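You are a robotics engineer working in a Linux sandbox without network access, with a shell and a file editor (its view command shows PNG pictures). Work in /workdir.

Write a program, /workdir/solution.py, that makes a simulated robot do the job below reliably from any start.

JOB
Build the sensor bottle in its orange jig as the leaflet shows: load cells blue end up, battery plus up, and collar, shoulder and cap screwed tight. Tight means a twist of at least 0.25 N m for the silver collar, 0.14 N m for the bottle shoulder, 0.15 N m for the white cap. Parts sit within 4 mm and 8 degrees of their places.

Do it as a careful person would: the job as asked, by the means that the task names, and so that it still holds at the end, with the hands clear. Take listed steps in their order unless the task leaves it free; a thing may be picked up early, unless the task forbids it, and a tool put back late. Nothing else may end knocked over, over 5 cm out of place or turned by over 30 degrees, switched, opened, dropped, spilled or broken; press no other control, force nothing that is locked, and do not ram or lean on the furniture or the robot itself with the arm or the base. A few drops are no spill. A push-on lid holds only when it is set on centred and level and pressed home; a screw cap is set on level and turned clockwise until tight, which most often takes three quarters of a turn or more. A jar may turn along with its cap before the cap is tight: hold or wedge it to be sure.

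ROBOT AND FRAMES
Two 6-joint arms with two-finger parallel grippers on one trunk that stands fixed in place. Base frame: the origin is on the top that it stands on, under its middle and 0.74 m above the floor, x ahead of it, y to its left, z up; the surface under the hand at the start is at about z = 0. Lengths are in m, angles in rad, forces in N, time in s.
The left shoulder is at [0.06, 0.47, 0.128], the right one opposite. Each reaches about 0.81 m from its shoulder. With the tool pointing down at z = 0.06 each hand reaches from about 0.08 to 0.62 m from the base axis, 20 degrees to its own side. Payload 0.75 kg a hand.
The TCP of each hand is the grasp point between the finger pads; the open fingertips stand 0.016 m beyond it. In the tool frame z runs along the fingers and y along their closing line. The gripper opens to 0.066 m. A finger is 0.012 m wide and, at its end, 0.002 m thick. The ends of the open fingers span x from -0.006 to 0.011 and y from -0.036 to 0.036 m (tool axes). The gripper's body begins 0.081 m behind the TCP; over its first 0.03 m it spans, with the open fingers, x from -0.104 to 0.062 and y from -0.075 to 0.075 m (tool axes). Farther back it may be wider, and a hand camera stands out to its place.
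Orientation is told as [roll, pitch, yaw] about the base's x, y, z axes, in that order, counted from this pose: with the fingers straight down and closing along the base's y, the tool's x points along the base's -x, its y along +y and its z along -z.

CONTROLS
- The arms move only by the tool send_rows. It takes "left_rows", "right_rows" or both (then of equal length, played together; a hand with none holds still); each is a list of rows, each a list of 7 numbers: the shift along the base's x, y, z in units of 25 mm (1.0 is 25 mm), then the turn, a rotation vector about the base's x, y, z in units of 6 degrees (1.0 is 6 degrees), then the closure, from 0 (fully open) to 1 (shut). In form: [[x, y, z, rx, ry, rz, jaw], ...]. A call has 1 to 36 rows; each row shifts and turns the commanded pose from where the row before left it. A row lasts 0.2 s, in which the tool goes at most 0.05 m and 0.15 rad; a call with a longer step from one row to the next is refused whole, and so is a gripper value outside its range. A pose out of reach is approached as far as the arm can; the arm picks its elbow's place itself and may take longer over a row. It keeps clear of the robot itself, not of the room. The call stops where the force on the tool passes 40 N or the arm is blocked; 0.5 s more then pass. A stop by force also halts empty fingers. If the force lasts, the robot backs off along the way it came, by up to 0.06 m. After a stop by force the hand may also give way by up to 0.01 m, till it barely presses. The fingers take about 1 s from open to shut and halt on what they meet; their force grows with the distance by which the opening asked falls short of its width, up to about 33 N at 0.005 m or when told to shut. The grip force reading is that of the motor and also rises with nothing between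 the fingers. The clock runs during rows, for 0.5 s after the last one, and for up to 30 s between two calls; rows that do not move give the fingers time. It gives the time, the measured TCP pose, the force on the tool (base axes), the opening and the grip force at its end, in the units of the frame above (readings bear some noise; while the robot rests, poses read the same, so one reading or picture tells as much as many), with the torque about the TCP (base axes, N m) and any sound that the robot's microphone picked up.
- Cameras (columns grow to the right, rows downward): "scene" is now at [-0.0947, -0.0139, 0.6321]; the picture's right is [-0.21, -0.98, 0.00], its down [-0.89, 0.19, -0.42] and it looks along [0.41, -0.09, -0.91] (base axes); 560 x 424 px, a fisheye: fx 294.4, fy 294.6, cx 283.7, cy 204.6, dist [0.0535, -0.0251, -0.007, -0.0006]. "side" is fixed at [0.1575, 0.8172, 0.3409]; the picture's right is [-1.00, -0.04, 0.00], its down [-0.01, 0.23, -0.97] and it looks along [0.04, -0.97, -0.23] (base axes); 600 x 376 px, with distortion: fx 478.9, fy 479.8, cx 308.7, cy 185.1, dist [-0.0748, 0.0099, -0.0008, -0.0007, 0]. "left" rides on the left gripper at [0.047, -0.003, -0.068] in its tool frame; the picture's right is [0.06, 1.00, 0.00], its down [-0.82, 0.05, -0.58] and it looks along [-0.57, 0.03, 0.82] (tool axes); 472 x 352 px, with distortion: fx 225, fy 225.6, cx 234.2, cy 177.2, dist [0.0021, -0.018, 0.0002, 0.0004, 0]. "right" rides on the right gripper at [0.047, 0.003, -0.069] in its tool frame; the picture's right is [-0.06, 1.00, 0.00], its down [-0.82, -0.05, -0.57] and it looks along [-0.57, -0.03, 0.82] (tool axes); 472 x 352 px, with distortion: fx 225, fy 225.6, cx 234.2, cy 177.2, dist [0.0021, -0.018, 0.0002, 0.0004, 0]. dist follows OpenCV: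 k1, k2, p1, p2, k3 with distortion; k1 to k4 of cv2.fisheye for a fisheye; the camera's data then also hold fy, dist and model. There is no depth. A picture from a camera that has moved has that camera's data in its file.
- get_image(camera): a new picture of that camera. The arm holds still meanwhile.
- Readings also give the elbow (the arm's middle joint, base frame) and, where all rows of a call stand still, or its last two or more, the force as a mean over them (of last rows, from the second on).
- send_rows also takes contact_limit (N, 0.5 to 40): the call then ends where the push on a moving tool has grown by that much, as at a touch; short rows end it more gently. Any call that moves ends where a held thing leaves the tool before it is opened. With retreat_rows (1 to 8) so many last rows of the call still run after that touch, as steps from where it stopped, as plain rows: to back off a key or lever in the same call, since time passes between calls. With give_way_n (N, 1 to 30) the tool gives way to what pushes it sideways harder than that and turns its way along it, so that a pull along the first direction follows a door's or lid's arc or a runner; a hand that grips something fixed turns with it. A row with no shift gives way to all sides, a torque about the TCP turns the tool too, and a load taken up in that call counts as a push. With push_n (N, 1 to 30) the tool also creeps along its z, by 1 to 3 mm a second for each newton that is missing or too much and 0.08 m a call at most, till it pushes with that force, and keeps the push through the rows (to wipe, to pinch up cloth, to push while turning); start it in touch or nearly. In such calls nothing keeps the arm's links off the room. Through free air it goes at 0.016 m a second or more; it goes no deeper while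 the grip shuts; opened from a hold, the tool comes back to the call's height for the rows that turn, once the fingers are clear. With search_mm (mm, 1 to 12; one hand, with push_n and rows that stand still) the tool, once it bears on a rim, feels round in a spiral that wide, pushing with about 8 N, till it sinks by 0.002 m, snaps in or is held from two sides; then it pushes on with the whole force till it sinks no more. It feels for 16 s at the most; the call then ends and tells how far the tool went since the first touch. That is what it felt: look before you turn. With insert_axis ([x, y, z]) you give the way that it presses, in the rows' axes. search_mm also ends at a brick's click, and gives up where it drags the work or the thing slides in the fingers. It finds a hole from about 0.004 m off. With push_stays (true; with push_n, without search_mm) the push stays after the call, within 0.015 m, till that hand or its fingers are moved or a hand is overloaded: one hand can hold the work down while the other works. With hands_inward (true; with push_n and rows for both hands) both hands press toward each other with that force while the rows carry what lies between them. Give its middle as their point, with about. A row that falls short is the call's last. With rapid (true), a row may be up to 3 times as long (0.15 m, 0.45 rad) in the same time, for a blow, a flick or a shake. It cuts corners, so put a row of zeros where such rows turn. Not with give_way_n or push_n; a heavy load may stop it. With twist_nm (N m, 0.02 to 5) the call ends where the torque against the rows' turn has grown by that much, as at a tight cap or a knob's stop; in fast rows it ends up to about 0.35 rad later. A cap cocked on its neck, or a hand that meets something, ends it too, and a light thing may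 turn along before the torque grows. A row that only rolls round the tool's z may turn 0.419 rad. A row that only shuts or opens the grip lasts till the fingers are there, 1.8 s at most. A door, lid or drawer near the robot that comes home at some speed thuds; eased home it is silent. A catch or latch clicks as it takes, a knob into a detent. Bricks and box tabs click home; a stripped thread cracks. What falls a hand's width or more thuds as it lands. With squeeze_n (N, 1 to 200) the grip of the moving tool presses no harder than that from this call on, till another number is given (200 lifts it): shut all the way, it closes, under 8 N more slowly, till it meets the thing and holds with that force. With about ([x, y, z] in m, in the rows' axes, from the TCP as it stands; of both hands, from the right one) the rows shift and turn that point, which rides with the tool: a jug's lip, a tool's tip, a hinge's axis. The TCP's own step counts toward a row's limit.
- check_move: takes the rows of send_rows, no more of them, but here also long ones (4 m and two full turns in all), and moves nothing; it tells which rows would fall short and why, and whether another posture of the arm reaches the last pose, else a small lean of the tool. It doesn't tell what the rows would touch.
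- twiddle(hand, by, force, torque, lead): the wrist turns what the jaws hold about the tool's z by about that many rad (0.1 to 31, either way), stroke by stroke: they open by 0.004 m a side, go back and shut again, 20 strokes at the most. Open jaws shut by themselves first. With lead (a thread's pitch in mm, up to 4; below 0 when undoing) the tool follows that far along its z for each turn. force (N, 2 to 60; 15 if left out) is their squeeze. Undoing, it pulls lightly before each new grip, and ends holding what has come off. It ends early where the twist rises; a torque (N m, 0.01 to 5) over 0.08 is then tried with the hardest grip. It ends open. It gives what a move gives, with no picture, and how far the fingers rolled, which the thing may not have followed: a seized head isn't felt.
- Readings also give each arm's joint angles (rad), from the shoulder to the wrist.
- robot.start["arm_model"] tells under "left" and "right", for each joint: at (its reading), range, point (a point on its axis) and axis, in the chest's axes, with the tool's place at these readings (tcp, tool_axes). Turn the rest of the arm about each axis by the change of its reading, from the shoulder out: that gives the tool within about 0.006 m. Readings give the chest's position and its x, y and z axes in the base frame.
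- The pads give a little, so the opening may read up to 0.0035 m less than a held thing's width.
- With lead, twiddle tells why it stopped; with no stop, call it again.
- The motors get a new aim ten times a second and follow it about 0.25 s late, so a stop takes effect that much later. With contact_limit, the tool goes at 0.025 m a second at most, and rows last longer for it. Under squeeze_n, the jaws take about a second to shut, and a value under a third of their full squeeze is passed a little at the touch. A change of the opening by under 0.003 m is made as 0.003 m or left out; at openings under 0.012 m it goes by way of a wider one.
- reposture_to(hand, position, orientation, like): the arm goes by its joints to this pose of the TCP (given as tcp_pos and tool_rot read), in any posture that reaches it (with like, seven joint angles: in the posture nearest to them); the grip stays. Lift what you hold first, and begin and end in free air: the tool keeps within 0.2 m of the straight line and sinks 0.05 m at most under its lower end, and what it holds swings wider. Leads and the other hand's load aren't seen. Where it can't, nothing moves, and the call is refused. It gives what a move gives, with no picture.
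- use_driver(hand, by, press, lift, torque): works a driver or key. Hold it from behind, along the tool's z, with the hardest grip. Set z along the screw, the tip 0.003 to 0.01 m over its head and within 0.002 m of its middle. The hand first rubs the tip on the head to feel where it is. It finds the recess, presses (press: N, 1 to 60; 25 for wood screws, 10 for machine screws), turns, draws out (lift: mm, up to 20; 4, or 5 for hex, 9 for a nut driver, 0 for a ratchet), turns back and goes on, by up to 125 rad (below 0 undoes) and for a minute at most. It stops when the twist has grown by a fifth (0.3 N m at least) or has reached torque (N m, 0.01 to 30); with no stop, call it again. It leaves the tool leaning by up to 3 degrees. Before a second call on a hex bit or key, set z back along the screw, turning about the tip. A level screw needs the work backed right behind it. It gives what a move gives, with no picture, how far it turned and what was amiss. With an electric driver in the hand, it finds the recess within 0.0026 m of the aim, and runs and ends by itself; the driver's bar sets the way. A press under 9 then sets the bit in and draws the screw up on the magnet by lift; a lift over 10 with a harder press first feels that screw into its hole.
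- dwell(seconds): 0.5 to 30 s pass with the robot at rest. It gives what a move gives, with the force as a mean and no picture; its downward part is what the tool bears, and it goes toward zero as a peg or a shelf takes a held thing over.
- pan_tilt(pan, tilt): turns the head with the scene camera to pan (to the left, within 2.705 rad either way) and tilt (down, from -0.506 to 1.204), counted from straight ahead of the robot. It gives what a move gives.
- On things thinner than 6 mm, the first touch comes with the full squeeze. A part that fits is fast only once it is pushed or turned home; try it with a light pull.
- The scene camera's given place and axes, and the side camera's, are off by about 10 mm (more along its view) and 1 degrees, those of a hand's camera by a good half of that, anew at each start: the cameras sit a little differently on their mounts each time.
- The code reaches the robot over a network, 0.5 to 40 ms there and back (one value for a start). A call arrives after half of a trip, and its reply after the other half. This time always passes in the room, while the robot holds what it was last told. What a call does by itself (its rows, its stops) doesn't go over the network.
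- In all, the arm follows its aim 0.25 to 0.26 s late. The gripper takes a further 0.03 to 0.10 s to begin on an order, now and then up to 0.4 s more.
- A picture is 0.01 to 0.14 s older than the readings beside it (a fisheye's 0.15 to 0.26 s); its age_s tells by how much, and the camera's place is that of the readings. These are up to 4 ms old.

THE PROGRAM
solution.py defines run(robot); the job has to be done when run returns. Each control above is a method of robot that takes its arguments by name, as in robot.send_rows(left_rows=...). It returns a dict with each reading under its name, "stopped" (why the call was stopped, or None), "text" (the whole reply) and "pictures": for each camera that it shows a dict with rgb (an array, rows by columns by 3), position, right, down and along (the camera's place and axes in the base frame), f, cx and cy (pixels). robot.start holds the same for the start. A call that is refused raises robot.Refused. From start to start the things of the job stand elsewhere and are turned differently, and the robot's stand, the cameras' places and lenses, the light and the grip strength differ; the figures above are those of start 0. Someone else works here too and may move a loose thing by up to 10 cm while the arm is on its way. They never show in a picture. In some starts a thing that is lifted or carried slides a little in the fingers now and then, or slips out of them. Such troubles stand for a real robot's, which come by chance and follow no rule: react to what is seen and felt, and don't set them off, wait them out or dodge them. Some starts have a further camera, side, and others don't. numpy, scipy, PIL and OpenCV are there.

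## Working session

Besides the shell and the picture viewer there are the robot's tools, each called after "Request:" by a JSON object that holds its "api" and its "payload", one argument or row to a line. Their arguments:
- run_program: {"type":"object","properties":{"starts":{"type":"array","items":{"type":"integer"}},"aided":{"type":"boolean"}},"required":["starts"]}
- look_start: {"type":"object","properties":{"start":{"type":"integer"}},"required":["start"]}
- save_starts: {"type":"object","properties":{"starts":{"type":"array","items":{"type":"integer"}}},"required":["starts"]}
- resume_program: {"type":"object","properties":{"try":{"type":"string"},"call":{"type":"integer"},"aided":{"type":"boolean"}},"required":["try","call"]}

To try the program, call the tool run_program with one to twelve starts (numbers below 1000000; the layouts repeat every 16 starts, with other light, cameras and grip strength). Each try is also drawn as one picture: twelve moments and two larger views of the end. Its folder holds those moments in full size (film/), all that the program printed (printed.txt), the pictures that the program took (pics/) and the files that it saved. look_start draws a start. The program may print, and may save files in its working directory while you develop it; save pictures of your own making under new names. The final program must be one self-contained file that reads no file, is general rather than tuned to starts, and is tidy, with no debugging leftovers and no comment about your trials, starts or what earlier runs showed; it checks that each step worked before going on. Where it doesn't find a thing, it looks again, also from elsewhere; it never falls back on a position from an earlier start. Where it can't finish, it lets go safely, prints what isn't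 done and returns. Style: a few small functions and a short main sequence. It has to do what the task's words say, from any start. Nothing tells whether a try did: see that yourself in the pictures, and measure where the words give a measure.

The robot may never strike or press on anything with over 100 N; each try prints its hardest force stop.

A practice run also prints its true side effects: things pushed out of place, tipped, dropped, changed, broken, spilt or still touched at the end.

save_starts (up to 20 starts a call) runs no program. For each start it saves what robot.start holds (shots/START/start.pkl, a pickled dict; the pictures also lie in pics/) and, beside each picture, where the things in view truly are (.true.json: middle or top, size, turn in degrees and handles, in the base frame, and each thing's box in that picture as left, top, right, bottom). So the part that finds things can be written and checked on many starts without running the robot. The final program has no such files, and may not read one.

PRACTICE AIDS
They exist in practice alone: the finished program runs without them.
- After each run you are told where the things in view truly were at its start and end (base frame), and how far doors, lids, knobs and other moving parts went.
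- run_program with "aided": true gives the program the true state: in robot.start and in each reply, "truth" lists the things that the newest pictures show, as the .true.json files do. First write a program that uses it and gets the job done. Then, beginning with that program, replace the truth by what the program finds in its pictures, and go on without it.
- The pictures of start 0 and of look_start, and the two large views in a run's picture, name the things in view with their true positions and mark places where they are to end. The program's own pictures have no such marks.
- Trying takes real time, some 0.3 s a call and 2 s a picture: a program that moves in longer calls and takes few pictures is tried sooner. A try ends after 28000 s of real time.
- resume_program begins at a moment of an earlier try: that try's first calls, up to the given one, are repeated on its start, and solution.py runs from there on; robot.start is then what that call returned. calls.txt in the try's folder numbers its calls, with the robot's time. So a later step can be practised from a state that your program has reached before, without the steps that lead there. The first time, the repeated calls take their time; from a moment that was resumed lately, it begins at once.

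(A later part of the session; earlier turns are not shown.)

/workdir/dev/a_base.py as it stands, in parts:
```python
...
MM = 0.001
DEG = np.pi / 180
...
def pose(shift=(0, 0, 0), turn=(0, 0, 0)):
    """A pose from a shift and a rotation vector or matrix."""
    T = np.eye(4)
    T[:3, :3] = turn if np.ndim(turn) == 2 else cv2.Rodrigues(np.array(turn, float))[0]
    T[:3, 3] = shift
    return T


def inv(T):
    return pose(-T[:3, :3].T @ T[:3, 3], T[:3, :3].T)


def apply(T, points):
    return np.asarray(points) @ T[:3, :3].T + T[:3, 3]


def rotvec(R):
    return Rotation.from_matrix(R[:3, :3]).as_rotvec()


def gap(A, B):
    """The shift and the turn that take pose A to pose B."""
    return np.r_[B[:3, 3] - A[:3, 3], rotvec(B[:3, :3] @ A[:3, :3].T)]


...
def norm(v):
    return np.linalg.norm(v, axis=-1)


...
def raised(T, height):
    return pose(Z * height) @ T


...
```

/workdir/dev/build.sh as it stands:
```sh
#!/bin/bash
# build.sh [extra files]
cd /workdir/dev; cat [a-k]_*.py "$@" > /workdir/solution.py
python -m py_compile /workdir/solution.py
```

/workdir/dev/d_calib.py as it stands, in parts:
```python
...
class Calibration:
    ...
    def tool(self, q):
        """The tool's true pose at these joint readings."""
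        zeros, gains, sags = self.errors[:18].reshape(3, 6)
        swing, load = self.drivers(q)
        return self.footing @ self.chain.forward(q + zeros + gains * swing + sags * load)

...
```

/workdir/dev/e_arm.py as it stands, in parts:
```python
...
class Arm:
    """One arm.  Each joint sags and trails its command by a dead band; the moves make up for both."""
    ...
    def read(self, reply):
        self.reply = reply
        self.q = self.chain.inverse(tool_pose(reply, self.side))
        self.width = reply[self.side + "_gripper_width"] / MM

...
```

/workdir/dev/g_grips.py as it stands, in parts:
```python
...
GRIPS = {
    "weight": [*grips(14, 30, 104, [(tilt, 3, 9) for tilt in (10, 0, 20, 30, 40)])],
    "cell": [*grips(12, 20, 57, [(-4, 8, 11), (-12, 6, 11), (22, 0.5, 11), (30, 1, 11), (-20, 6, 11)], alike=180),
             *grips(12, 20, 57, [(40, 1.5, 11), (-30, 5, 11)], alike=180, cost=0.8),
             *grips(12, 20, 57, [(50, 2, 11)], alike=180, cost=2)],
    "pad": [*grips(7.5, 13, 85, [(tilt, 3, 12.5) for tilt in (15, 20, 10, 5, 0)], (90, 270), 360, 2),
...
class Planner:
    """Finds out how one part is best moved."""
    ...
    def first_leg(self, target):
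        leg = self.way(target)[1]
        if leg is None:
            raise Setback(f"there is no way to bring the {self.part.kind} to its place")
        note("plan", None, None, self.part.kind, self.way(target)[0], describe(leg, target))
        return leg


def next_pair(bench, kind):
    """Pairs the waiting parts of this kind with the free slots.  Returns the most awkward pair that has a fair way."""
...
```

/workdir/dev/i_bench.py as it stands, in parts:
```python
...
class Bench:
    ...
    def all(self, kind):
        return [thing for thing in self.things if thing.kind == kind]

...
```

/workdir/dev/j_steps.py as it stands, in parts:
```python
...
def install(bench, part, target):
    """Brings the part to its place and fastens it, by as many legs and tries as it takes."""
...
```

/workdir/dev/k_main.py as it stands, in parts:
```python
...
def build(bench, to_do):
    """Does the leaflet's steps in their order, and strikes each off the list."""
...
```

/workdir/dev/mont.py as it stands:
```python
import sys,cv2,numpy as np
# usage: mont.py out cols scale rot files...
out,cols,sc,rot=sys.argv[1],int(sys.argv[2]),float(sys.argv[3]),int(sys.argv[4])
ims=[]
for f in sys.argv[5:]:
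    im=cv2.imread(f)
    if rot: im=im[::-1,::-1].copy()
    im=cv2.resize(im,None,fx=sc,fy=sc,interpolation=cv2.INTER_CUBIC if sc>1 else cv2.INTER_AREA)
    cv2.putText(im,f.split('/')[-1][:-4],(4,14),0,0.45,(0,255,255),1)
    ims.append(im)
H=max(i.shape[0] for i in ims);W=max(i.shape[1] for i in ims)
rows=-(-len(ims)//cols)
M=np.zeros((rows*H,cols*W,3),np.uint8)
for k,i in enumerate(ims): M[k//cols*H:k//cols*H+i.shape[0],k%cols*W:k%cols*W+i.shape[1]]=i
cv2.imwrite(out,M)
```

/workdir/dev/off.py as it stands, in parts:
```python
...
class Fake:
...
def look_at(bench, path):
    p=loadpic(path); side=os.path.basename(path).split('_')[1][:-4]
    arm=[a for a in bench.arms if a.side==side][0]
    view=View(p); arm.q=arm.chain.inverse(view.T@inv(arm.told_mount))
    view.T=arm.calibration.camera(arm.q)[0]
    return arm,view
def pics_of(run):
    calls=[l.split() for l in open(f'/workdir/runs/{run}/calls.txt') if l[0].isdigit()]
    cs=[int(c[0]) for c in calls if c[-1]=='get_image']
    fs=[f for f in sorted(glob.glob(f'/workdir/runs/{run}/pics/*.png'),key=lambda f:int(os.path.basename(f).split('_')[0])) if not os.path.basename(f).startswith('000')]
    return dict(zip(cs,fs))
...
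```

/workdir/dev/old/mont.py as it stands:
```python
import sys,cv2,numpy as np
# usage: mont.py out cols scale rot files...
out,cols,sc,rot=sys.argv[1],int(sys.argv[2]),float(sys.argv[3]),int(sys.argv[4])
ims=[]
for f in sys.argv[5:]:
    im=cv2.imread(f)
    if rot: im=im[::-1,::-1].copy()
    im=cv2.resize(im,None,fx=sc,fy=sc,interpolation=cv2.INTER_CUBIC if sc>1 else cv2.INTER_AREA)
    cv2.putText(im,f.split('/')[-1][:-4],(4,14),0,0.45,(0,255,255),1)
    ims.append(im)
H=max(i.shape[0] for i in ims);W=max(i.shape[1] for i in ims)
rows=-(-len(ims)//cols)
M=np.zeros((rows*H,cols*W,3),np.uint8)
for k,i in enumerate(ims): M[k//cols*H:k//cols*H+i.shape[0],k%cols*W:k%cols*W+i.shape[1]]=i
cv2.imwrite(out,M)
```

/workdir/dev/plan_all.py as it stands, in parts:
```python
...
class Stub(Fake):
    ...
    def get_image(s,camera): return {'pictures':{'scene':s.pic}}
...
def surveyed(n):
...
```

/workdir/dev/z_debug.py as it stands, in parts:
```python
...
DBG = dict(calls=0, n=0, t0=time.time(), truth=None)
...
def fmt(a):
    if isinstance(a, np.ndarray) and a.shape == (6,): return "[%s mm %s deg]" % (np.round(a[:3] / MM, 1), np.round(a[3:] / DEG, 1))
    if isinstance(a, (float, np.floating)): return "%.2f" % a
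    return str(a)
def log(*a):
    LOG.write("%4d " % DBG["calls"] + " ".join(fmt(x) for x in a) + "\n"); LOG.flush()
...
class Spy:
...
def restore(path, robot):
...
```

View /tmp/m.png

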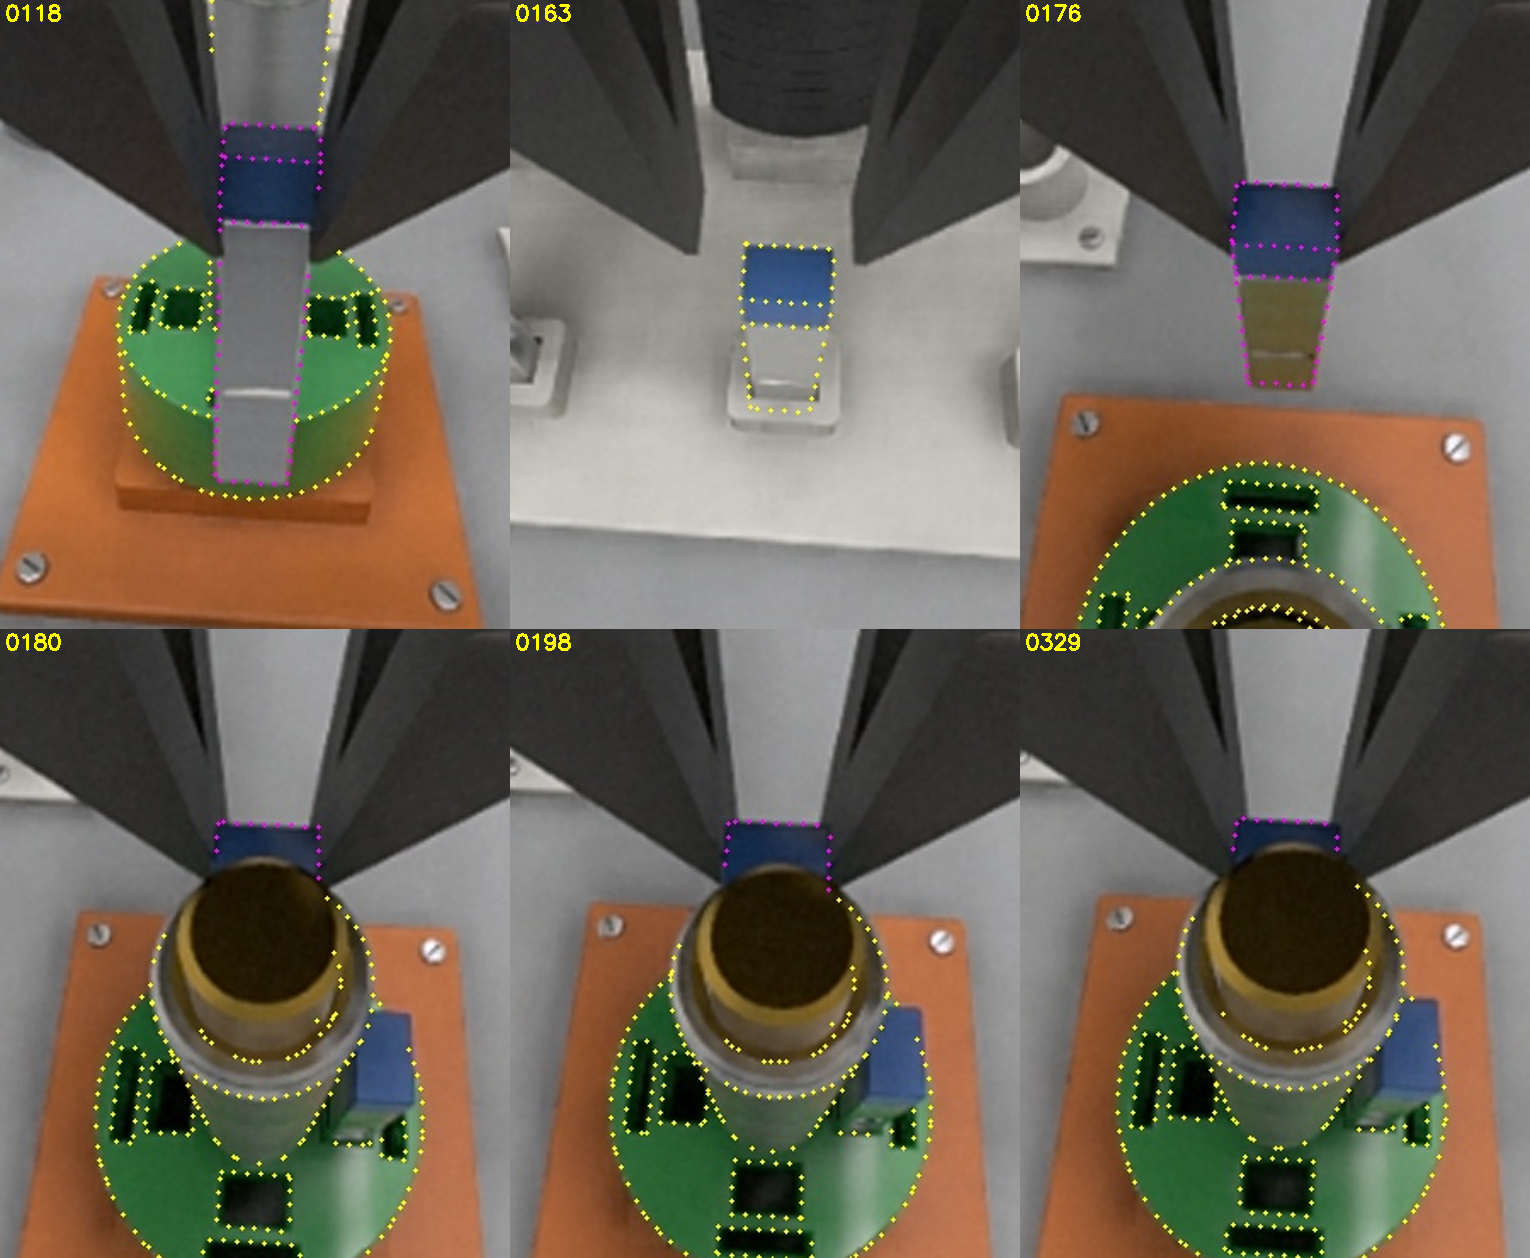

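```bash
cd /workdir/runs/084_start126; ls; ls pics | tr '\n' ' ' | cut -c1-1500; grep -n "step" log.txt | awk '$2>=180 && $2<=208' | cut -c1-120
```

```text
calls.txt
film
film.png
log.txt
ov
pics
printed.txt
solution.py
state_101.pkl
state_155.pkl
state_33.pkl
000_left.json 000_left.png 000_right.json 000_right.png 000_scene.json 000_scene.png 000_side.json 000_side.png 008_scene.json 008_scene.png 011_left.json 011_left.png 013_left.json 013_left.png 016_left.json 016_left.png 020_left.json 020_left.png 023_left.json 023_left.png 028_right.json 028_right.png 031_right.json 031_right.png 035_right.json 035_right.png 039_right.json 039_right.png 043_right.json 043_right.png 049_right.json 049_right.png 055_right.json 055_right.png 071_right.json 071_right.png 076_right.json 076_right.png 112_right.json 112_right.png 121_right.json 121_right.png 126_left.json 126_left.png 128_left.json 128_left.png 140_left.json 140_left.png 146_left.json 146_left.png 168_left.json 168_left.png 180_left.json 180_left.png 183_left.json 183_left.png 189_left.json 189_left.png 203_left.json 203_left.png 207_left.json 207_left.png 226_left.json 226_left.png 237_left.json 237_left.png 251_left.json 251_left.png 263_left.json 263_left.png 275_left.json 275_left.png 289_left.json 289_left.png 304_left.json 304_left.png 317_left.json 317_left.png 331_left.json 331_left.png 347_left.json 347_left.png 362_left.json 362_left.png 
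137: 181    step h 5.5 drop 3.3 sunk 3.8 pressing -13.6 fz 2.0
138: 182    step h 3.1 drop 1.9 sunk 2.4 pressing -13.6 fz 1.7
139: 183    step h 2.1 drop 1.1 sunk 1.0 pressing -13.6 fz 0.7
140: 184    step h 2.2 drop 0.8 sunk -0.1 pressing -12.8 fz 0.9
141: 185    step h 2.2 drop 0.8 sunk -0.1 pressing -12.0 fz 1.2
142: 186    step h 2.3 drop 0.8 sunk -0.1 pressing -11.2 fz 1.9
143: 187    step h 1.3 drop 0.8 sunk 1.0 pressing -11.2 fz 0.8
144: 188    step h -1.2 drop 0.8 sunk 2.5 pressing -11.2 fz 0.9
146: 189    step h 9.0 drop 3.6 sunk 1.3 pressing -11.7 fz 1.4
147: 190    step h 8.9 drop 3.2 sunk 0.1 pressing -8.7 fz 5.1
148: 191    step h 8.9 drop 3.1 sunk 0.0 pressing -5.6 fz 3.9
149: 192    step h 9.0 drop 3.1 sunk -0.1 pressing -2.5 fz 1.5
150: 193    step h 8.9 drop 3.1 sunk 0.1 pressing 0.6 fz 1.9
151: 194    step h 8.8 drop 3.1 sunk 0.1 pressing 3.6 fz 4.1
152: 195    step h 8.4 drop 3.1 sunk 0.4 pressing 6.3 fz 12.1
153: 196    step h 8.2 drop 3.0 sunk 0.2 pressing 9.0 fz 8.5
156: 199    step h 6.1 drop 3.9 sunk 5.0 pressing -3.4 fz 3.1
157: 200    step h 2.3 drop 2.1 sunk 3.8 pressing -3.4 fz 2.4
158: 201    step h -1.6 drop 0.8 sunk 3.9 pressing -3.4 fz 5.1
160: 202    step h 9.5 drop 3.5 sunk 0.4 pressing -6.3 fz 5.6
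161: 203    step h 9.4 drop 3.3 sunk 0.0 pressing -3.0 fz 8.0
162: 204    step h 9.5 drop 3.3 sunk -0.1 pressing 0.3 fz 8.7
163: 205    step h 8.4 drop 3.3 sunk 1.1 pressing 2.4 fz 10.2
164: 206    step h 8.3 drop 2.9 sunk 0.1 pressing 5.2 fz 12.2
165: 207    step h 8.3 drop 2.9 sunk -0.0 pressing 8.1 fz 11.6
```

```bash
cd /workdir/dev; grep -n "restore" -B3 -A10 t10.py | head -50; python - <<'E'
import pickle,glob
p=glob.glob('/workdir/shots/*/pics/*left.true.json') or glob.glob('/workdir/shots/*/*/*.true.json')
print(p[:2]); print(open(p[0]).read()[:700])
E
cat c_shapes.py | sed -n 55,100p; cat d_calib.py
```

```text
['/workdir/shots/3/pics/000_left.true.json', '/workdir/shots/8/pics/000_left.true.json']
{"time_s": 0.0, "things": [{"name": "load cell", "centre": [0.275, 0.177, 0.038], "size": [0.008, 0.012, 0.064], "yaw": 0.0, "tilt": 0, "foot_top_z": [0.006, 0.07], "box": [284, -6, 310, 8]}, {"name": "black grip pad", "centre": [0.331, 0.177, 0.051], "size": [0.011, 0.04, 0.09], "yaw": 180.0, "tilt": 3, "foot_top_z": [0.006, 0.096], "box": [267, 55, 317, 75]}, {"name": "load cell", "centre": [0.275, 0.122, 0.038], "size": [0.008, 0.012, 0.064], "yaw": 0.0, "tilt": 0, "foot_top_z": [0.006, 0.07], "box": [236, -9, 250, 5]}, {"name": "black grip pad", "centre": [0.331, 0.122, 0.051], "size": [0.011, 0.04, 0.09], "yaw": 180.0, "tilt": 3, "foot_top_z": [0.006, 0.096], "box": [220, 53, 260, 72]},
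    """A curved black shell on a white spine, whose foot is the tab that goes into the slot."""
    def arc(radius, angle, z):
        return radius * np.cos(angle) - PAD_RADIUS, radius * np.sin(angle), z
    angles, faces = np.linspace(-40, 40, 11) * DEG, block(0, 0, 3.5, 16, 0, 90.05, "white")
    for a, b in zip(angles, angles[1:]):
        stave = loft(*([arc(26.9, a, z), arc(31, a, z), arc(31, b, z), arc(26.9, b, z)]
                       for z in (14.8, 90)), "black")
        faces += [stave[i] for i in (1, 3, 4, 5) + (0,) * bool(a == angles[0]) + (2,) * bool(b == angles[-1])]
    return faces


def slot_faces(cell, pad, top):
    """The openings for a cell and a pad at these points."""
    return [(rectangle(*cell, top + 0.02, 8.8, 12.8), "hole"), (rectangle(*pad, top + 0.02, 4.3, 16.8), "hole")]


def frame_faces():
    """The green base with its eight slots, and the tube."""
    faces = lathe([(0, 17.5), (31, 17.5), (31, BASE_TOP), (0, BASE_TOP)], "green")
    faces += lathe([(10.5, BASE_TOP), (10.5, TUBE_TOP), (7.4, TUBE_TOP), (7.4, 100), (0, 100)],
                   ["metal", "metal", "hole", "hole"])
    slots = slot_faces((CELL_RADIUS, 0), (PAD_RADIUS, 0), BASE_TOP)
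    return faces + [face for turn in QUARTERS for face in placed(slots, turn)]


def rack_faces():
    faces = block(0, 0, 115.7, 229.5, 0, 6, "white")
    for y in RACK_ROWS:
        faces += block(-30, y, 16.8, 20.8, 6, 18.3, "white") + block(28.3, y, 18.5, 30.8, 6, 18.3, "white")
        faces += slot_faces((-30, y), (28.3, y), 18.3)
    return faces


BASE_TOP, TUBE_TOP, CELL_RADIUS, PAD_RADIUS = 42, 126, 16.65, 25.3
RACK_ROWS = (-82.5, -27.5, 27.5, 82.5)
QUARTERS = [pose(turn=Z * k * 90 * DEG) for k in range(4)]
SHAPES = {
    "jig": block(0, 0, 100.3, 100.3, 0, 5, "orange"),
    "frame": frame_faces(),
    "rack": rack_faces(),
    "stand": block(0, 0, 44, 44, 0, 5, "white") + lathe([(12.2, 5), (12.2, 25), (8.7, 25), (8.7, 5)], "white"),
    "weight": lathe([(0, 0), (7, 0), (7, 111), (0, 111)], "brass"),
    "cell": block(0, 0, 8, 12, 0, 54.4, "metal") + block(0, 0, 8, 12, 54.4, 64, "blue"),
    "pad": pad_faces(),
    "collar": lathe([(0, 0), (30.8, 0), (30.8, 5), (25, 5), (25, 29), (22.7, 29), (22.7, 24), (0, 24)],
                    "metal"),


# ---------------------------------------------------------------- where a hand truly is

class Calibration:
    """Learns one arm's errors from the camera poses that pictures of fixed things give.

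    The errors: joint zeros (6), joint gains (6), sag under gravity (6), the arm's footing (6)
    and the camera's mount (6).
    """

    SPREAD = np.r_[[0.04] * 6, [0.008] * 6, [0.03] * 6, 0.015, 0.015, 0.003, 0.003, 0.003, 0.02,
                   [0.001] * 3, [0.008] * 3]

    def __init__(self, chain, mount):
        self.chain, self.first_mount = chain, mount
        self.errors, self.sightings = np.zeros(30), []

    @property
    def mount(self):
        return moved(self.first_mount, self.errors[24:])

    @property
    def footing(self):
        return moved(pose(self.chain.shoulder), self.errors[18:24]) @ pose(-self.chain.shoulder)

    def drivers(self, q):
        """What the gain and the sag of each joint are multiplied with."""
        return q - [1.0, 0.3, 1.2, 0, 1.5, 0], self.chain.levers(q) + [0, 0.4, 0.25, 0, 0, 0]

    def tool(self, q):
        """The tool's true pose at these joint readings."""
        zeros, gains, sags = self.errors[:18].reshape(3, 6)
        swing, load = self.drivers(q)
        return self.footing @ self.chain.forward(q + zeros + gains * swing + sags * load)

    def joints(self, goal, rounds=3):
        """The joint readings at which the tool truly has this pose, or None."""
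        back, zeros = inv(self.footing), self.errors[:6]
        q = self.chain.inverse(back @ goal, lambda q: back @ self.tool(q - zeros), rounds)
        return None if q is None else q - zeros

    def camera(self, q):
        """The camera's pose, and how it depends on the errors."""
        tool = self.tool(q)
        camera = tool @ self.mount
        swing, load = self.drivers(q)
        J = self.chain.jacobian(q + self.errors[:6], camera[:3, 3])
        return camera, np.c_[J, J * swing, J * load, lever_arm(camera[:3, 3] - self.chain.shoulder),
                             both(tool[:3, :3])]

    def learn(self, q, camera, cov):
        self.sightings.append((q, camera, np.linalg.inv(cov + wobble(camera))))
        for _ in range(3):
            lhs, rhs = np.diag(self.SPREAD ** -2), -self.errors / self.SPREAD ** 2
            for q, camera, weight in self.sightings:
                expected, H = self.camera(q)
                miss = gap(expected, camera)
                weight = weight / max(1.0, miss @ weight @ miss / 40) if len(self.sightings) > 4 else weight
                lhs, rhs = lhs + H.T @ weight @ H, rhs + H.T @ weight @ miss
            self.errors = self.errors + np.linalg.solve(lhs, rhs)


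def both(R):
    """Turns a shift and a rotation vector together."""
    return np.kron(np.eye(2), R)


def lever_arm(offset):
    """Carries a shift and turn over to a point at this offset."""
    A = np.eye(6)
    A[:3, 3:] = np.cross(np.eye(3), offset).T
    return A


def spread(shift, turn, axes=np.eye(3)):
    """A pose's covariance from its likely errors in mm and degrees along the given axes."""
    sigma = np.r_[np.ones(3) * shift * MM, np.ones(3) * turn * DEG]
    return both(axes) @ np.diag(sigma ** 2) @ both(axes).T


def wobble(camera):
    """What no calibration explains: play in the joints and noise in the readings."""
    A = lever_arm(-0.1 * camera[:3, 2])
    return A @ spread(0.35, 0.12) @ A.T
```

```bash
cd /workdir/dev; cat > tR.py <<'E'

STATE = "/workdir/runs/084_start126/state_155.pkl"
STACK = []
def recover(bench, part):
    raise SystemExit
PECKS = PECKS[:2]
def truecell(p):
    T = DBG["truth"] or []
    T = T["things"] if isinstance(T, dict) else T
    L = sorted([t for t in T if "cell" in t["name"]], key=lambda t: norm(np.array(t["centre"]) - p))[:1]
    return [{k: t[k] for k in ("centre", "yaw", "tilt", "foot_top_z")} for t in L]
def report(arm, tag):
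    if arm.held:
        T = arm.tool @ arm.held.in_hand
        c = apply(T, [0, 0, 0.032])
        arm.robot.get_image(camera="scene"); a = truecell(c)
        arm.robot.get_image(camera="right"); b = truecell(c)
        arm.robot.get_image(camera="side"); d = truecell(c)
        log("EST", tag, "centre", c / MM, "foot", T[:3, 3] / MM, "tilt", rotvec(pose(turn=np.cross(Z, T[:3, 2]))) / DEG, a, b, d)
_line_up = line_up
def line_up(bench, arm, place, scale=0.5):
    r = _line_up(bench, arm, place, scale)
    log("own", truecell(apply(arm.tool @ arm.held.in_hand, [0, 0, 0.032])))
    report(arm, "line_up")
    return r
_follow = Arm.follow
def follow(self, path, stride=35):
    _follow(self, path, stride)
    if self.held: log("   follow foot", (self.tool @ self.held.in_hand)[:3, 3] / MM)
Arm.follow = follow
def run(robot):
    robot = Spy(robot)
    bench = restore(STATE, robot)
    for arm in bench.arms: arm.read(robot.start)
    install(bench, *next_pair(bench, "cell"))
E
./build.sh z_debug.py tR.py
```

```text
(no output)
```

Request:
{"api": "resume_program", "payload": {
  "try": "084_start126",
  "call": 155,
  "aided": true
}}

```text
start 126: the program ran to its end; ended at 289 s after 69 calls; force stops 0; side effects: none; picture: runs/085_start126/film.png
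truly, at the start (base frame, m): load cell middle [0.125, 0.278, 0.038], turned 0.0 degrees; black grip pad middle [0.181, 0.277, 0.051], turned 180.0 degrees; load cell middle [0.125, 0.223, 0.038], turned 0.0 degrees; black grip pad middle [0.181, 0.222, 0.051], turned 180.0 degrees; load cell middle [0.125, 0.168, 0.038], turned 0.0 degrees; black grip pad middle [0.181, 0.168, 0.051], turned 180.0 degrees; load cell middle [0.125, 0.113, 0.038], turned 0.0 degrees; black grip pad middle [0.181, 0.112, 0.051], turned 180.0 degrees; brass weight middle [0.22, -0.125, 0.062], turned -90.0 degrees; purple sensor board middle [0.124, -0.317, 0.007], turned 20.0 degrees; yellow battery middle [-0.003, -0.129, 0.011], turned 166.0 degrees; teal light ring middle [0.284, -0.254, 0.005], turned -75.0 degrees; silver collar middle [0.313, 0.062, 0.015], turned 108.0 degrees; bottle shoulder middle [-0.073, -0.176, 0.025], turned -41.0 degrees; white cap middle [-0.064, -0.322, 0.009], turned -86.0 degrees; oscilloscope scale knob middle [0.409, -0.545, 0.115], turned to 0.0 degrees (shut 0.0, open 270.0)
truly, at the end (base frame, m): load cell middle [0.125, 0.278, 0.038], turned 0.0 degrees; black grip pad middle [0.181, 0.277, 0.051], turned 180.0 degrees; load cell middle [0.155, -0.037, 0.058], turned -90.0 degrees; black grip pad middle [0.181, 0.222, 0.051], turned 180.0 degrees; load cell middle [0.138, -0.02, 0.058], turned 0.0 degrees; black grip pad middle [0.181, 0.168, 0.051], turned 180.0 degrees; load cell middle [0.125, 0.113, 0.038], turned 0.0 degrees; black grip pad middle [0.181, 0.112, 0.051], turned 180.0 degrees; brass weight middle [0.155, -0.02, 0.082], turned -75.0 degrees; purple sensor board middle [0.124, -0.317, 0.007], turned 20.0 degrees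; yellow battery middle [-0.003, -0.129, 0.011], turned 166.0 degrees; teal light ring middle [0.284, -0.254, 0.005], turned -75.0 degrees; silver collar middle [0.313, 0.062, 0.015], turned 108.0 degrees; bottle shoulder middle [-0.073, -0.176, 0.025], turned -41.0 degrees; white cap middle [-0.064, -0.322, 0.009], turned -86.0 degrees; bottle frame middle [0.155, -0.02, 0.066], turned -90.0 degrees
truly, parts that move: oscilloscope scale knob turns from 0 (shut) to 270 (open) degrees: 0 at the start, 0 to 0 on the way, 0 at the end
```

```bash
cd /workdir/runs/085_start126; grep -v "   step" log.txt | cut -c1-420 | tail -40
```

```text
 155 plan cell 0.87 left w12 t-4 -> direct
 158 spot cell [[0.3 4.5 0. ] mm [ 1.7  0.4 -0.4] deg] 0.86/30
 163 spot cell [[-0.2 -0.3 -0.4] mm [-0.3  0.1  0.4] deg] 0.80/48
 171 lowered [[ 0.6 -0.2 -0.4] mm [0.5 0.3 0.1] deg]
 172 gripped 11.20
 173    follow foot [123.2 226.9  27.9]
 174    follow foot [123.7 226.6  39.1]
 175    follow foot [151.3 -66.8  47.8]
 176 line_up frame [[-1.6 -0.8  0.6] mm [ 0.  -0.   0.1] deg] cell [[-1.  -0.9 -0.4] mm [-0.6  1.  -0.2] deg] 0.84/244 0.91/54
 176 own [{'centre': [0.153, -0.066, 0.079], 'yaw': -90.0, 'tilt': 1, 'foot_top_z': [0.047, 0.111]}]
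 179 EST line_up centre [150.8 -67.6  79.4] foot [150.3 -67.7  47.4] tilt [-0.2  1.   0. ] [{'centre': [0.153, -0.066, 0.079], 'yaw': -90.0, 'tilt': 1, 'foot_top_z': [0.047, 0.111]}] [{'centre': [0.153, -0.066, 0.079], 'yaw': -90.0, 'tilt': 1, 'foot_top_z': [0.047, 0.111]}] [{'centre': [0.153, -0.066, 0.079], 'yaw': -90.0, 'tilt': 1, 'foot_top_z': [0.047, 0.111]}]
 180    follow foot [150.4 -36.2  47.1]
 181    follow foot [151.7 -34.3  48.9]
 182    follow foot [155.7 -35.2  53. ]
 183 line_up frame [[-0.9 -0.6  0.4] mm [-0.5 -0.  -0.1] deg] cell [[ 0.   0.1 -0.1] mm [-0.1  0.  -0. ] deg] 0.89/294 0.74/14
 183 own [{'centre': [0.158, -0.035, 0.085], 'yaw': -90.0, 'tilt': 1, 'foot_top_z': [0.053, 0.117]}]
 186 EST line_up centre [155.6 -35.3  84.9] foot [155.7 -35.2  52.9] tilt [ 0.3 -0.2  0. ] [{'centre': [0.158, -0.035, 0.085], 'yaw': -90.0, 'tilt': 1, 'foot_top_z': [0.053, 0.117]}] [{'centre': [0.158, -0.035, 0.086], 'yaw': -90.0, 'tilt': 1, 'foot_top_z': [0.053, 0.118]}] [{'centre': [0.158, -0.035, 0.086], 'yaw': -90.0, 'tilt': 1, 'foot_top_z': [0.054, 0.118]}]
 204 mouth [[ 0.7 -1.6 14.8] mm [-0.9 -0.2  0.1] deg]
 211 PECK cell height 6.4 [[ 0.1 -0.1  6.4] mm [-0.4  0.2 -0.1] deg] [-1.8, 1.5, 1.3]
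 212 line_up frame [[-1.1 -0.6  0.7] mm [-0.1 -0.  -0.2] deg] cell [[0. 0. 0.] mm [0. 0. 0.] deg] 0.83/328 0.00/0
 212 own [{'centre': [0.155, -0.036, 0.066], 'yaw': -90.0, 'tilt': 2, 'foot_top_z': [0.033, 0.098]}]
 215 EST line_up centre [153.1 -36.7  65.4] foot [153.  -37.2  33.4] tilt [-0.9  0.2  0. ] [{'centre': [0.155, -0.036, 0.065], 'yaw': -90.0, 'tilt': 2, 'foot_top_z': [0.033, 0.098]}] [{'centre': [0.155, -0.036, 0.065], 'yaw': -90.0, 'tilt': 2, 'foot_top_z': [0.033, 0.098]}] [{'centre': [0.138, -0.02, 0.058], 'yaw': 0.0, 'tilt': 0, 'foot_top_z': [0.026, 0.09]}]
 215 BOTTOM [[0.4 0.1 6.2] mm [-0.8  0.2 -0. ] deg]
 224 spot cell [[ 0.2 -1.6  0.1] mm [-1.5 -0.7  0.7] deg] 0.85/30
 224 PLACED cell [[ 0.2 -1.6  0.1] mm [-1.5 -0.7  0.7] deg] [([0.155, -0.037, 0.058], -90.0, 0)] [([0.155, -0.02, 0.066], -90.0, 0)]
```

```bash
cd /workdir/runs/083_start130; ls pics/*.png | sed 's/pics\///; s/.png//' | tr '\n' ' ' | cut -c1-1400; echo; ls film; cat /workdir/dev/plan_all.py
```

```text
000_left 000_right 000_scene 000_side 008_scene 011_left 014_left 018_left 021_left 024_left 029_right 031_right 034_right 037_right 040_right 047_left 052_left 072_left 074_left 1023_left 1032_left 1036_scene 1039_right 103_left 1041_right 1052_right 1055_right 1073_right 1082_right 1087_scene 1090_right 1095_right 1108_right 1110_right 1129_right 113_left 1142_left 1144_left 1157_left 1159_left 1178_left 117_left 1186_left 1189_left 119_left 1242_left 1297_left 131_left 1332_left 134_left 1355_scene 1358_left 1360_left 1371_left 1374_left 1394_left 1402_left 1406_scene 1409_right 1411_right 1422_right 1424_right 1442_right 1450_right 1454_left 147_left 1511_left 1565_left 156_left 160_left 1614_left 165_left 181_left 186_left 201_left 227_left 251_left 260_left 264_left 266_left 279_left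 282_left 299_left 308_left 311_left 314_left 331_left 334_left 350_left 359_left 364_left 367_left 381_left 384_left 413_left 437_left 447_left 450_left 452_left 467_left 469_left 482_left 492_left 495_left 498_left 514_left 517_left 544_left 552_left 555_left 557_left 572_left 577_left 597_left 605_left 610_scene 613_left 615_left 625_left 627_left 644_left 652_left 655_left 712_left 770_left 826_left 887_left 955_left 979_scene 982_left 987_left 997_left 999_left 

00_0s.png
01_55s.png
02_119s.png
03_190s.png
04_294s.png
05_457s.png
06_661s.png
07_814s.png
08_993s.png
09_1114s.png
10_1405s.png
11_1704s.png
exec(open('/workdir/dev/off.py').read())
class Stub(Fake):
    def __init__(s,n): s.start,L=pickle.load(open(f'/workdir/surveys/{n}.pkl','rb')); s.pic=L[1][0]
    def pan_tilt(s,**k): pass
    def dwell(s,**k): pass
    def get_image(s,camera): return {'pictures':{'scene':s.pic}}
def note(tag,v,b,*a):
    if tag=='plan': print('  ',*[fmt(x) for x in a[1:]],end='',flush=True)
def surveyed(n):
    bench=Bench(Stub(n))
    for a in bench.arms: a.q=PARKED.copy()
    survey(bench)
    runs=['042_start32','042_start40','041_start6','042_start46','042_start35','041_start3']
    if 'CAL' in os.environ:
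        other=restore(states_of(runs[(int(os.environ['CAL'])+n)%6])[0],Fake(0))
        for a,b in zip(bench.arms,other.arms): a.calibration.errors=b.calibration.errors
    return bench
def checkpoint(*a): pass
def find(bench,kind,part=None): return part
def install(bench,part,target):
    t0=time.time()
    if sys.argv[1]=='all' or part.kind in sys.argv[1]:
        text=[]
        globals()['note']=lambda tag,v,b,*a: text.append(' '.join(fmt(x) for x in a[1:]))
        try:
            while part.place is not target:
                place=Planner(bench,part).first_leg(target).place; part.place,part.T=place,place.T
        except Setback as e: text.append('FAIL %s'%e)
        if len(text)>1 or 'FAIL' in text[0] or float(text[0].split()[0])>LIM: print('  ',part.kind,' | '.join(text),'%.0fs'%(time.time()-t0),flush=True)
    part.place,part.T=target,raised(target.T,-target.sink)
LIM=2.2
if __name__=='__main__':
  for n in map(int,sys.argv[2:]):
    bench=surveyed(n); print('LAYOUT',n,[k for k in LOOKS if not bench.all(k)])
    build(bench,["weight","cell","pad",*(s[0] for s in STACK)])
```

```bash
cd /workdir/runs/083_start130/pics; python /workdir/dev/mont.py /tmp/m.png 3 1.1 1 308_left.png 334_left.png 359_left.png 447_left.png 552_left.png 605_left.png
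```

```text
(no output)
```

View /tmp/m.png

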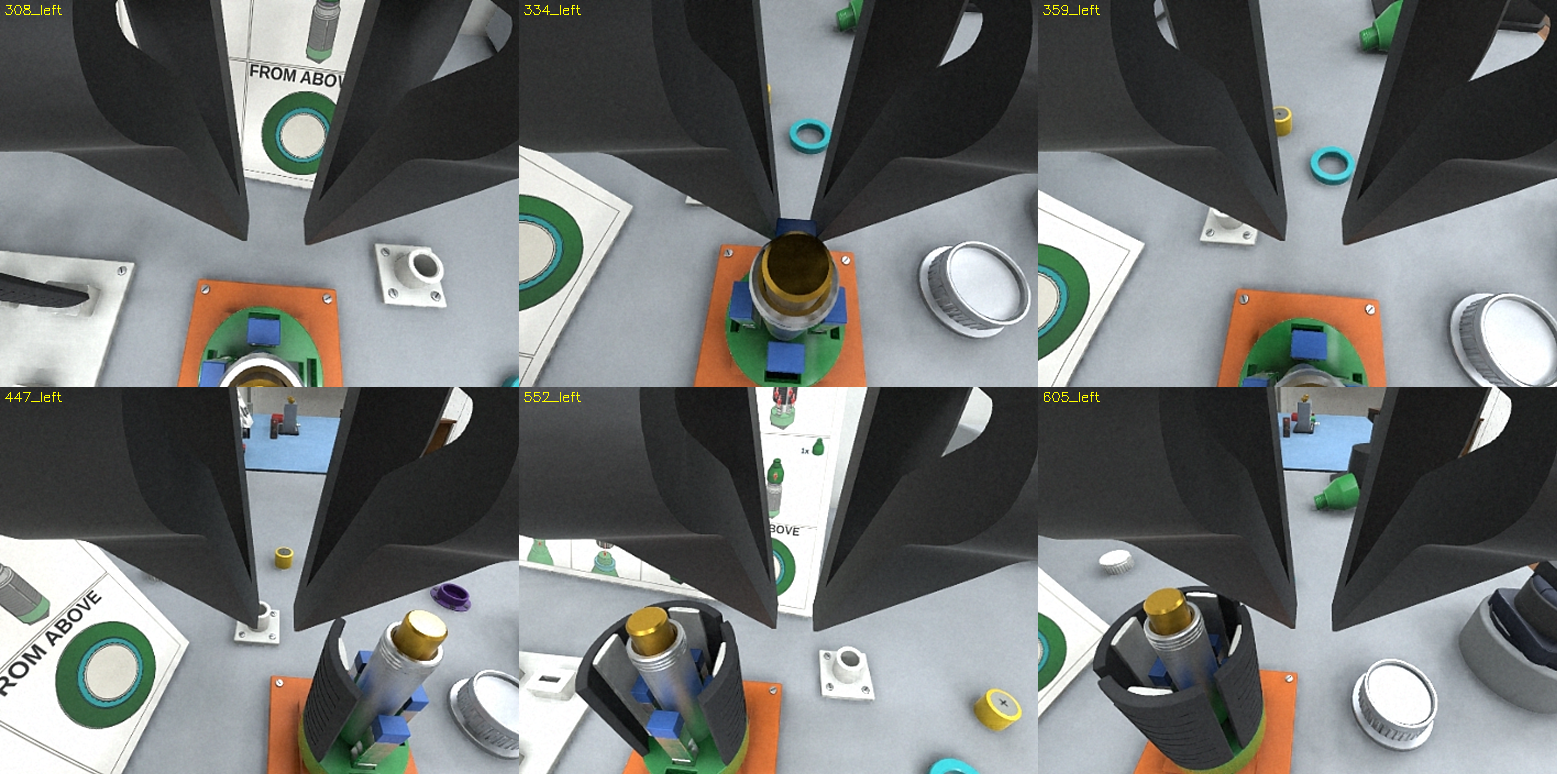

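```bash
cd /workdir/dev; cat off.py; cat > plan_cells.py <<'E'
src=open('/workdir/dev/plan_all.py').read().split("LIM=2.2")[0]
exec(src)
LIM=-1
STACK=[]
EXTRA=float(os.environ.get("EXTRA",0)); UP=float(os.environ.get("UP",0))
for g in GRIPS["cell"]:
    if g.tilt<0: g.cost+=EXTRA
_s=frame_slots
def frame_slots(frame):
    s=_s(frame)
    for k in ("cell","pad"):
        for p in s[k]: p.gate=raised(p.gate,UP)
    if "pad" not in sys.argv[1]: s.pop("pad")
    return s
out=[]
def install(bench,part,target):
    text=[]
    globals()['note']=lambda tag,v,b,*a: text.append(' '.join(fmt(x) for x in a[1:]).replace(' -> direct','').replace('w12 ','').replace('w8 ','').replace('left','L').replace('right','R'))
    try:
        while part.place is not target:
            place=Planner(bench,part).first_leg(target).place; part.place,part.T=place,place.T
    except Setback as e: text.append('FAIL')
    if part.kind in sys.argv[1]: out.append(' & '.join(text))
    part.place,part.T=target,target.T
for n in map(int,sys.argv[2:]):
    bench=surveyed(n); out=[]
    build(bench,["weight","cell","pad"])
    print(n,' | '.join(out),flush=True)
E
ls /workdir/surveys | tr '\n' ' '; ./build.sh z_debug.py; (time EXTRA=0 UP=0 python plan_cells.py cell $(seq 0 15) > /tmp/a.txt 2>&1 &  EXTRA=0.6 UP=0.01 python plan_cells.py cell $(seq 0 15) > /tmp/b.txt 2>&1; wait); cat /tmp/a.txt; echo; cat /tmp/b.txt
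```

```text
import glob,os,json,sys
os.makedirs('/tmp/off',exist_ok=True); os.chdir('/tmp/off')
for f in sorted(glob.glob('/workdir/dev/[a-k]_*.py'))+['/workdir/dev/z_debug.py']: exec(compile(open(f).read(),f,'exec'))
_t=open('/workdir/dev/tools.py').read()
exec(_t[_t.index('def draw('):_t.index('def shape_slopes')]); exec(_t[_t.index('def shape_slopes'):])
def log(*a): print(*[fmt(x) for x in a])
class Fake:
    Refused=Exception
    def __init__(s,n): s.start=pickle.load(open(f'/workdir/shots/{n}/start.pkl','rb'))
def pic_at(run, call):
    """picture of that call"""
    calls=[l.split() for l in open(f'/workdir/runs/{run}/calls.txt') if l[0].isdigit()]
    k=sum(1 for c in calls if c[-1]=='get_image' and int(c[0])<=call)
    return k
def look_at(bench, path):
    p=loadpic(path); side=os.path.basename(path).split('_')[1][:-4]
    arm=[a for a in bench.arms if a.side==side][0]
    view=View(p); arm.q=arm.chain.inverse(view.T@inv(arm.told_mount))
    view.T=arm.calibration.camera(arm.q)[0]
    return arm,view
def pics_of(run):
    calls=[l.split() for l in open(f'/workdir/runs/{run}/calls.txt') if l[0].isdigit()]
    cs=[int(c[0]) for c in calls if c[-1]=='get_image']
    fs=[f for f in sorted(glob.glob(f'/workdir/runs/{run}/pics/*.png'),key=lambda f:int(os.path.basename(f).split('_')[0])) if not os.path.basename(f).startswith('000')]
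    return dict(zip(cs,fs))
def states_of(run):
    return sorted(glob.glob(f'/workdir/runs/{run}/state_*.pkl'),key=lambda f:int(f.split('_')[-1][:-4]))
0.pkl 1.pkl 10.pkl 11.pkl 12.pkl 13.pkl 14.pkl 15.pkl 2.pkl 3.pkl 4.pkl 5.pkl 6.pkl 7.pkl 8.pkl 9.pkl 0 1.87 R t40 | 0.69 L t22 | 0.59 L t-4 | 0.50 L t-4
1 1.89 R t40 | 0.69 L t22 | 0.59 L t-4 | 0.50 L t-4
2 0.68 L t22 | 0.58 L t-4 | 0.46 L t-4 | 0.43 L t-4
3 2.97 L t22 -> [ 303 -102] up & 0.80 R t-12 | 0.69 R t22 | 0.66 L t22 | 0.49 R t-4
4 3.13 L t22 -> [287 -70] up & 0.89 R t22 | 0.73 L t22 | 0.66 L t22 | 0.62 R t-12
5 2.83 R t40 | 0.68 L t22 | 0.61 L t-12 | 0.60 R t-4
6 2.71 R t40 | 0.68 L t22 | 0.61 L t-12 | 0.59 R t-4
7 1.87 R t40 | 0.69 L t22 | 0.59 L t-4 | 0.50 L t-4
8 3.13 L t22 -> [287 -70] up & 0.89 R t22 | 0.73 L t22 | 0.66 L t22 | 0.62 R t-12
9 1.86 R t40 | 0.70 L t22 | 0.59 L t-4 | 0.51 L t-4
10 0.67 L t-4 | 0.66 L t22 | 0.61 L t-4 | 0.48 L t-4
11 1.89 R t40 | 0.69 L t22 | 0.59 L t-4 | 0.50 L t-4
12 0.69 L t22 | 0.59 L t-4 | 0.47 L t-4 | 0.43 L t-4
13 1.91 R t40 | 0.69 L t22 | 0.59 L t-4 | 0.50 L t-4
14 0.95 L t22 | 0.87 L t-4 | 0.72 L t22 | 0.55 L t-4
15 0.71 L t22 | 0.58 L t-12 | 0.51 L t-4 | 0.43 L t-4

0 1.87 R t40 | 1.14 L t-4 | 0.77 L t22 | 0.69 L t22
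1 1.89 R t40 | 1.13 L t-4 | 0.77 L t22 | 0.69 L t22
2 1.06 L t-4 | 1.01 L t-4 | 0.77 L t22 | 0.69 L t22
3 3.41 L t22 -> [ 303 -102] up & 1.24 R t-12 | 0.74 R t22 | 0.69 R t22 | 0.66 L t22
4 3.38 L t22 -> [287 -70] up & 1.14 R t22 | 0.73 L t22 | 0.68 R t22 | 0.66 L t22
5 3.03 R t40 | 0.77 L t22 | 0.68 L t22 | 0.68 R t22
6 2.91 R t40 | 0.77 L t22 | 0.68 R t22 | 0.68 L t22
7 1.87 R t40 | 1.14 L t-4 | 0.77 L t22 | 0.69 L t22
8 3.38 L t22 -> [287 -70] up & 1.14 R t22 | 0.73 L t22 | 0.68 R t22 | 0.66 L t22
9 1.86 R t40 | 0.91 L t22 | 0.89 L t22 | 0.70 L t22
10 1.53 L t-4 | 1.07 L t-4 | 0.72 L t22 | 0.68 L t22
11 1.89 R t40 | 1.14 L t-4 | 0.78 L t22 | 0.68 L t22
12 1.01 L t-4 | 0.90 L t22 | 0.77 L t22 | 0.69 L t22
13 1.91 R t40 | 1.14 L t-4 | 0.77 L t22 | 0.69 L t22
14 1.84 L t-4 | 0.92 L t22 | 0.91 L t22 | 0.72 L t22
15 1.04 L t-4 | 0.91 L t22 | 0.87 L t22 | 0.71 L t22
real	5m11.787s
user	5m6.531s
sys	0m0.458s
```

```bash
cd /workdir/dev; cat > swivel.py <<'E'
exec(open('/workdir/dev/off.py').read())
def note(*a): pass
bench=restore('/workdir/runs/084_start126/state_155.pkl',Fake(0))
P=pics_of('084_start126')
for call,gi,slot in ((176,-4,None),(118,22,None)):
    arm,view=look_at(bench,P[call]); arm.width=11.1
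    grip=[g for g in GRIPS['cell'] if g.tilt==gi][0]
    part=[t for t in bench.all('cell') if t.place.holder.kind=='rack'][0]; part.grip=grip
    arm.held=part; arm.look=lambda: (setattr(part,'T',arm.tool@part.in_hand),view)[1]
    place=min(bench.slots['cell'],key=lambda p:norm((p.gate-arm.tool)[:2,3]))
    if call==118:
        for t in bench.all('cell'):
            if t.place.holder.kind=='frame': t.T=pose([1,1,0])
    part.in_hand=inv(grip.grasps[0]); line_up(bench,arm,place,1); line_up(bench,arm,place,1); H=part.in_hand
    for scale in (1,2):
        out=[]
        for a in (-20,-15,-10,-7,-4,4,7,10,15,20):
            part.in_hand=pose([0.003,0,0.011],Y*a*DEG)@pose([-0.003,0,-0.011])@H
            line_up(bench,arm,place,scale)
            out.append("%d:%.1f"%(a,norm(gap(H,part.in_hand)[:3])/MM))
        print(call,scale,*out)
E
time python swivel.py
```

```text
176 1 -20:19.7 -15:13.7 -10:4.3 -7:4.3 -4:1.6 4:1.7 7:3.2 10:4.9 15:2.6 20:19.4
176 2 -20:4.2 -15:4.1 -10:1.8 -7:1.5 -4:1.0 4:1.7 7:1.9 10:2.2 15:5.0 20:19.2
118 1 -20:16.6 -15:16.8 -10:0.4 -7:0.3 -4:0.2 4:0.3 7:2.4 10:5.8 15:8.4 20:11.5
118 2 -20:0.1 -15:17.1 -10:0.2 -7:0.2 -4:0.1 4:0.3 7:2.4 10:2.4 15:2.5 20:6.0
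real	0m2.147s
user	0m2.262s
sys	0m0.072s
```

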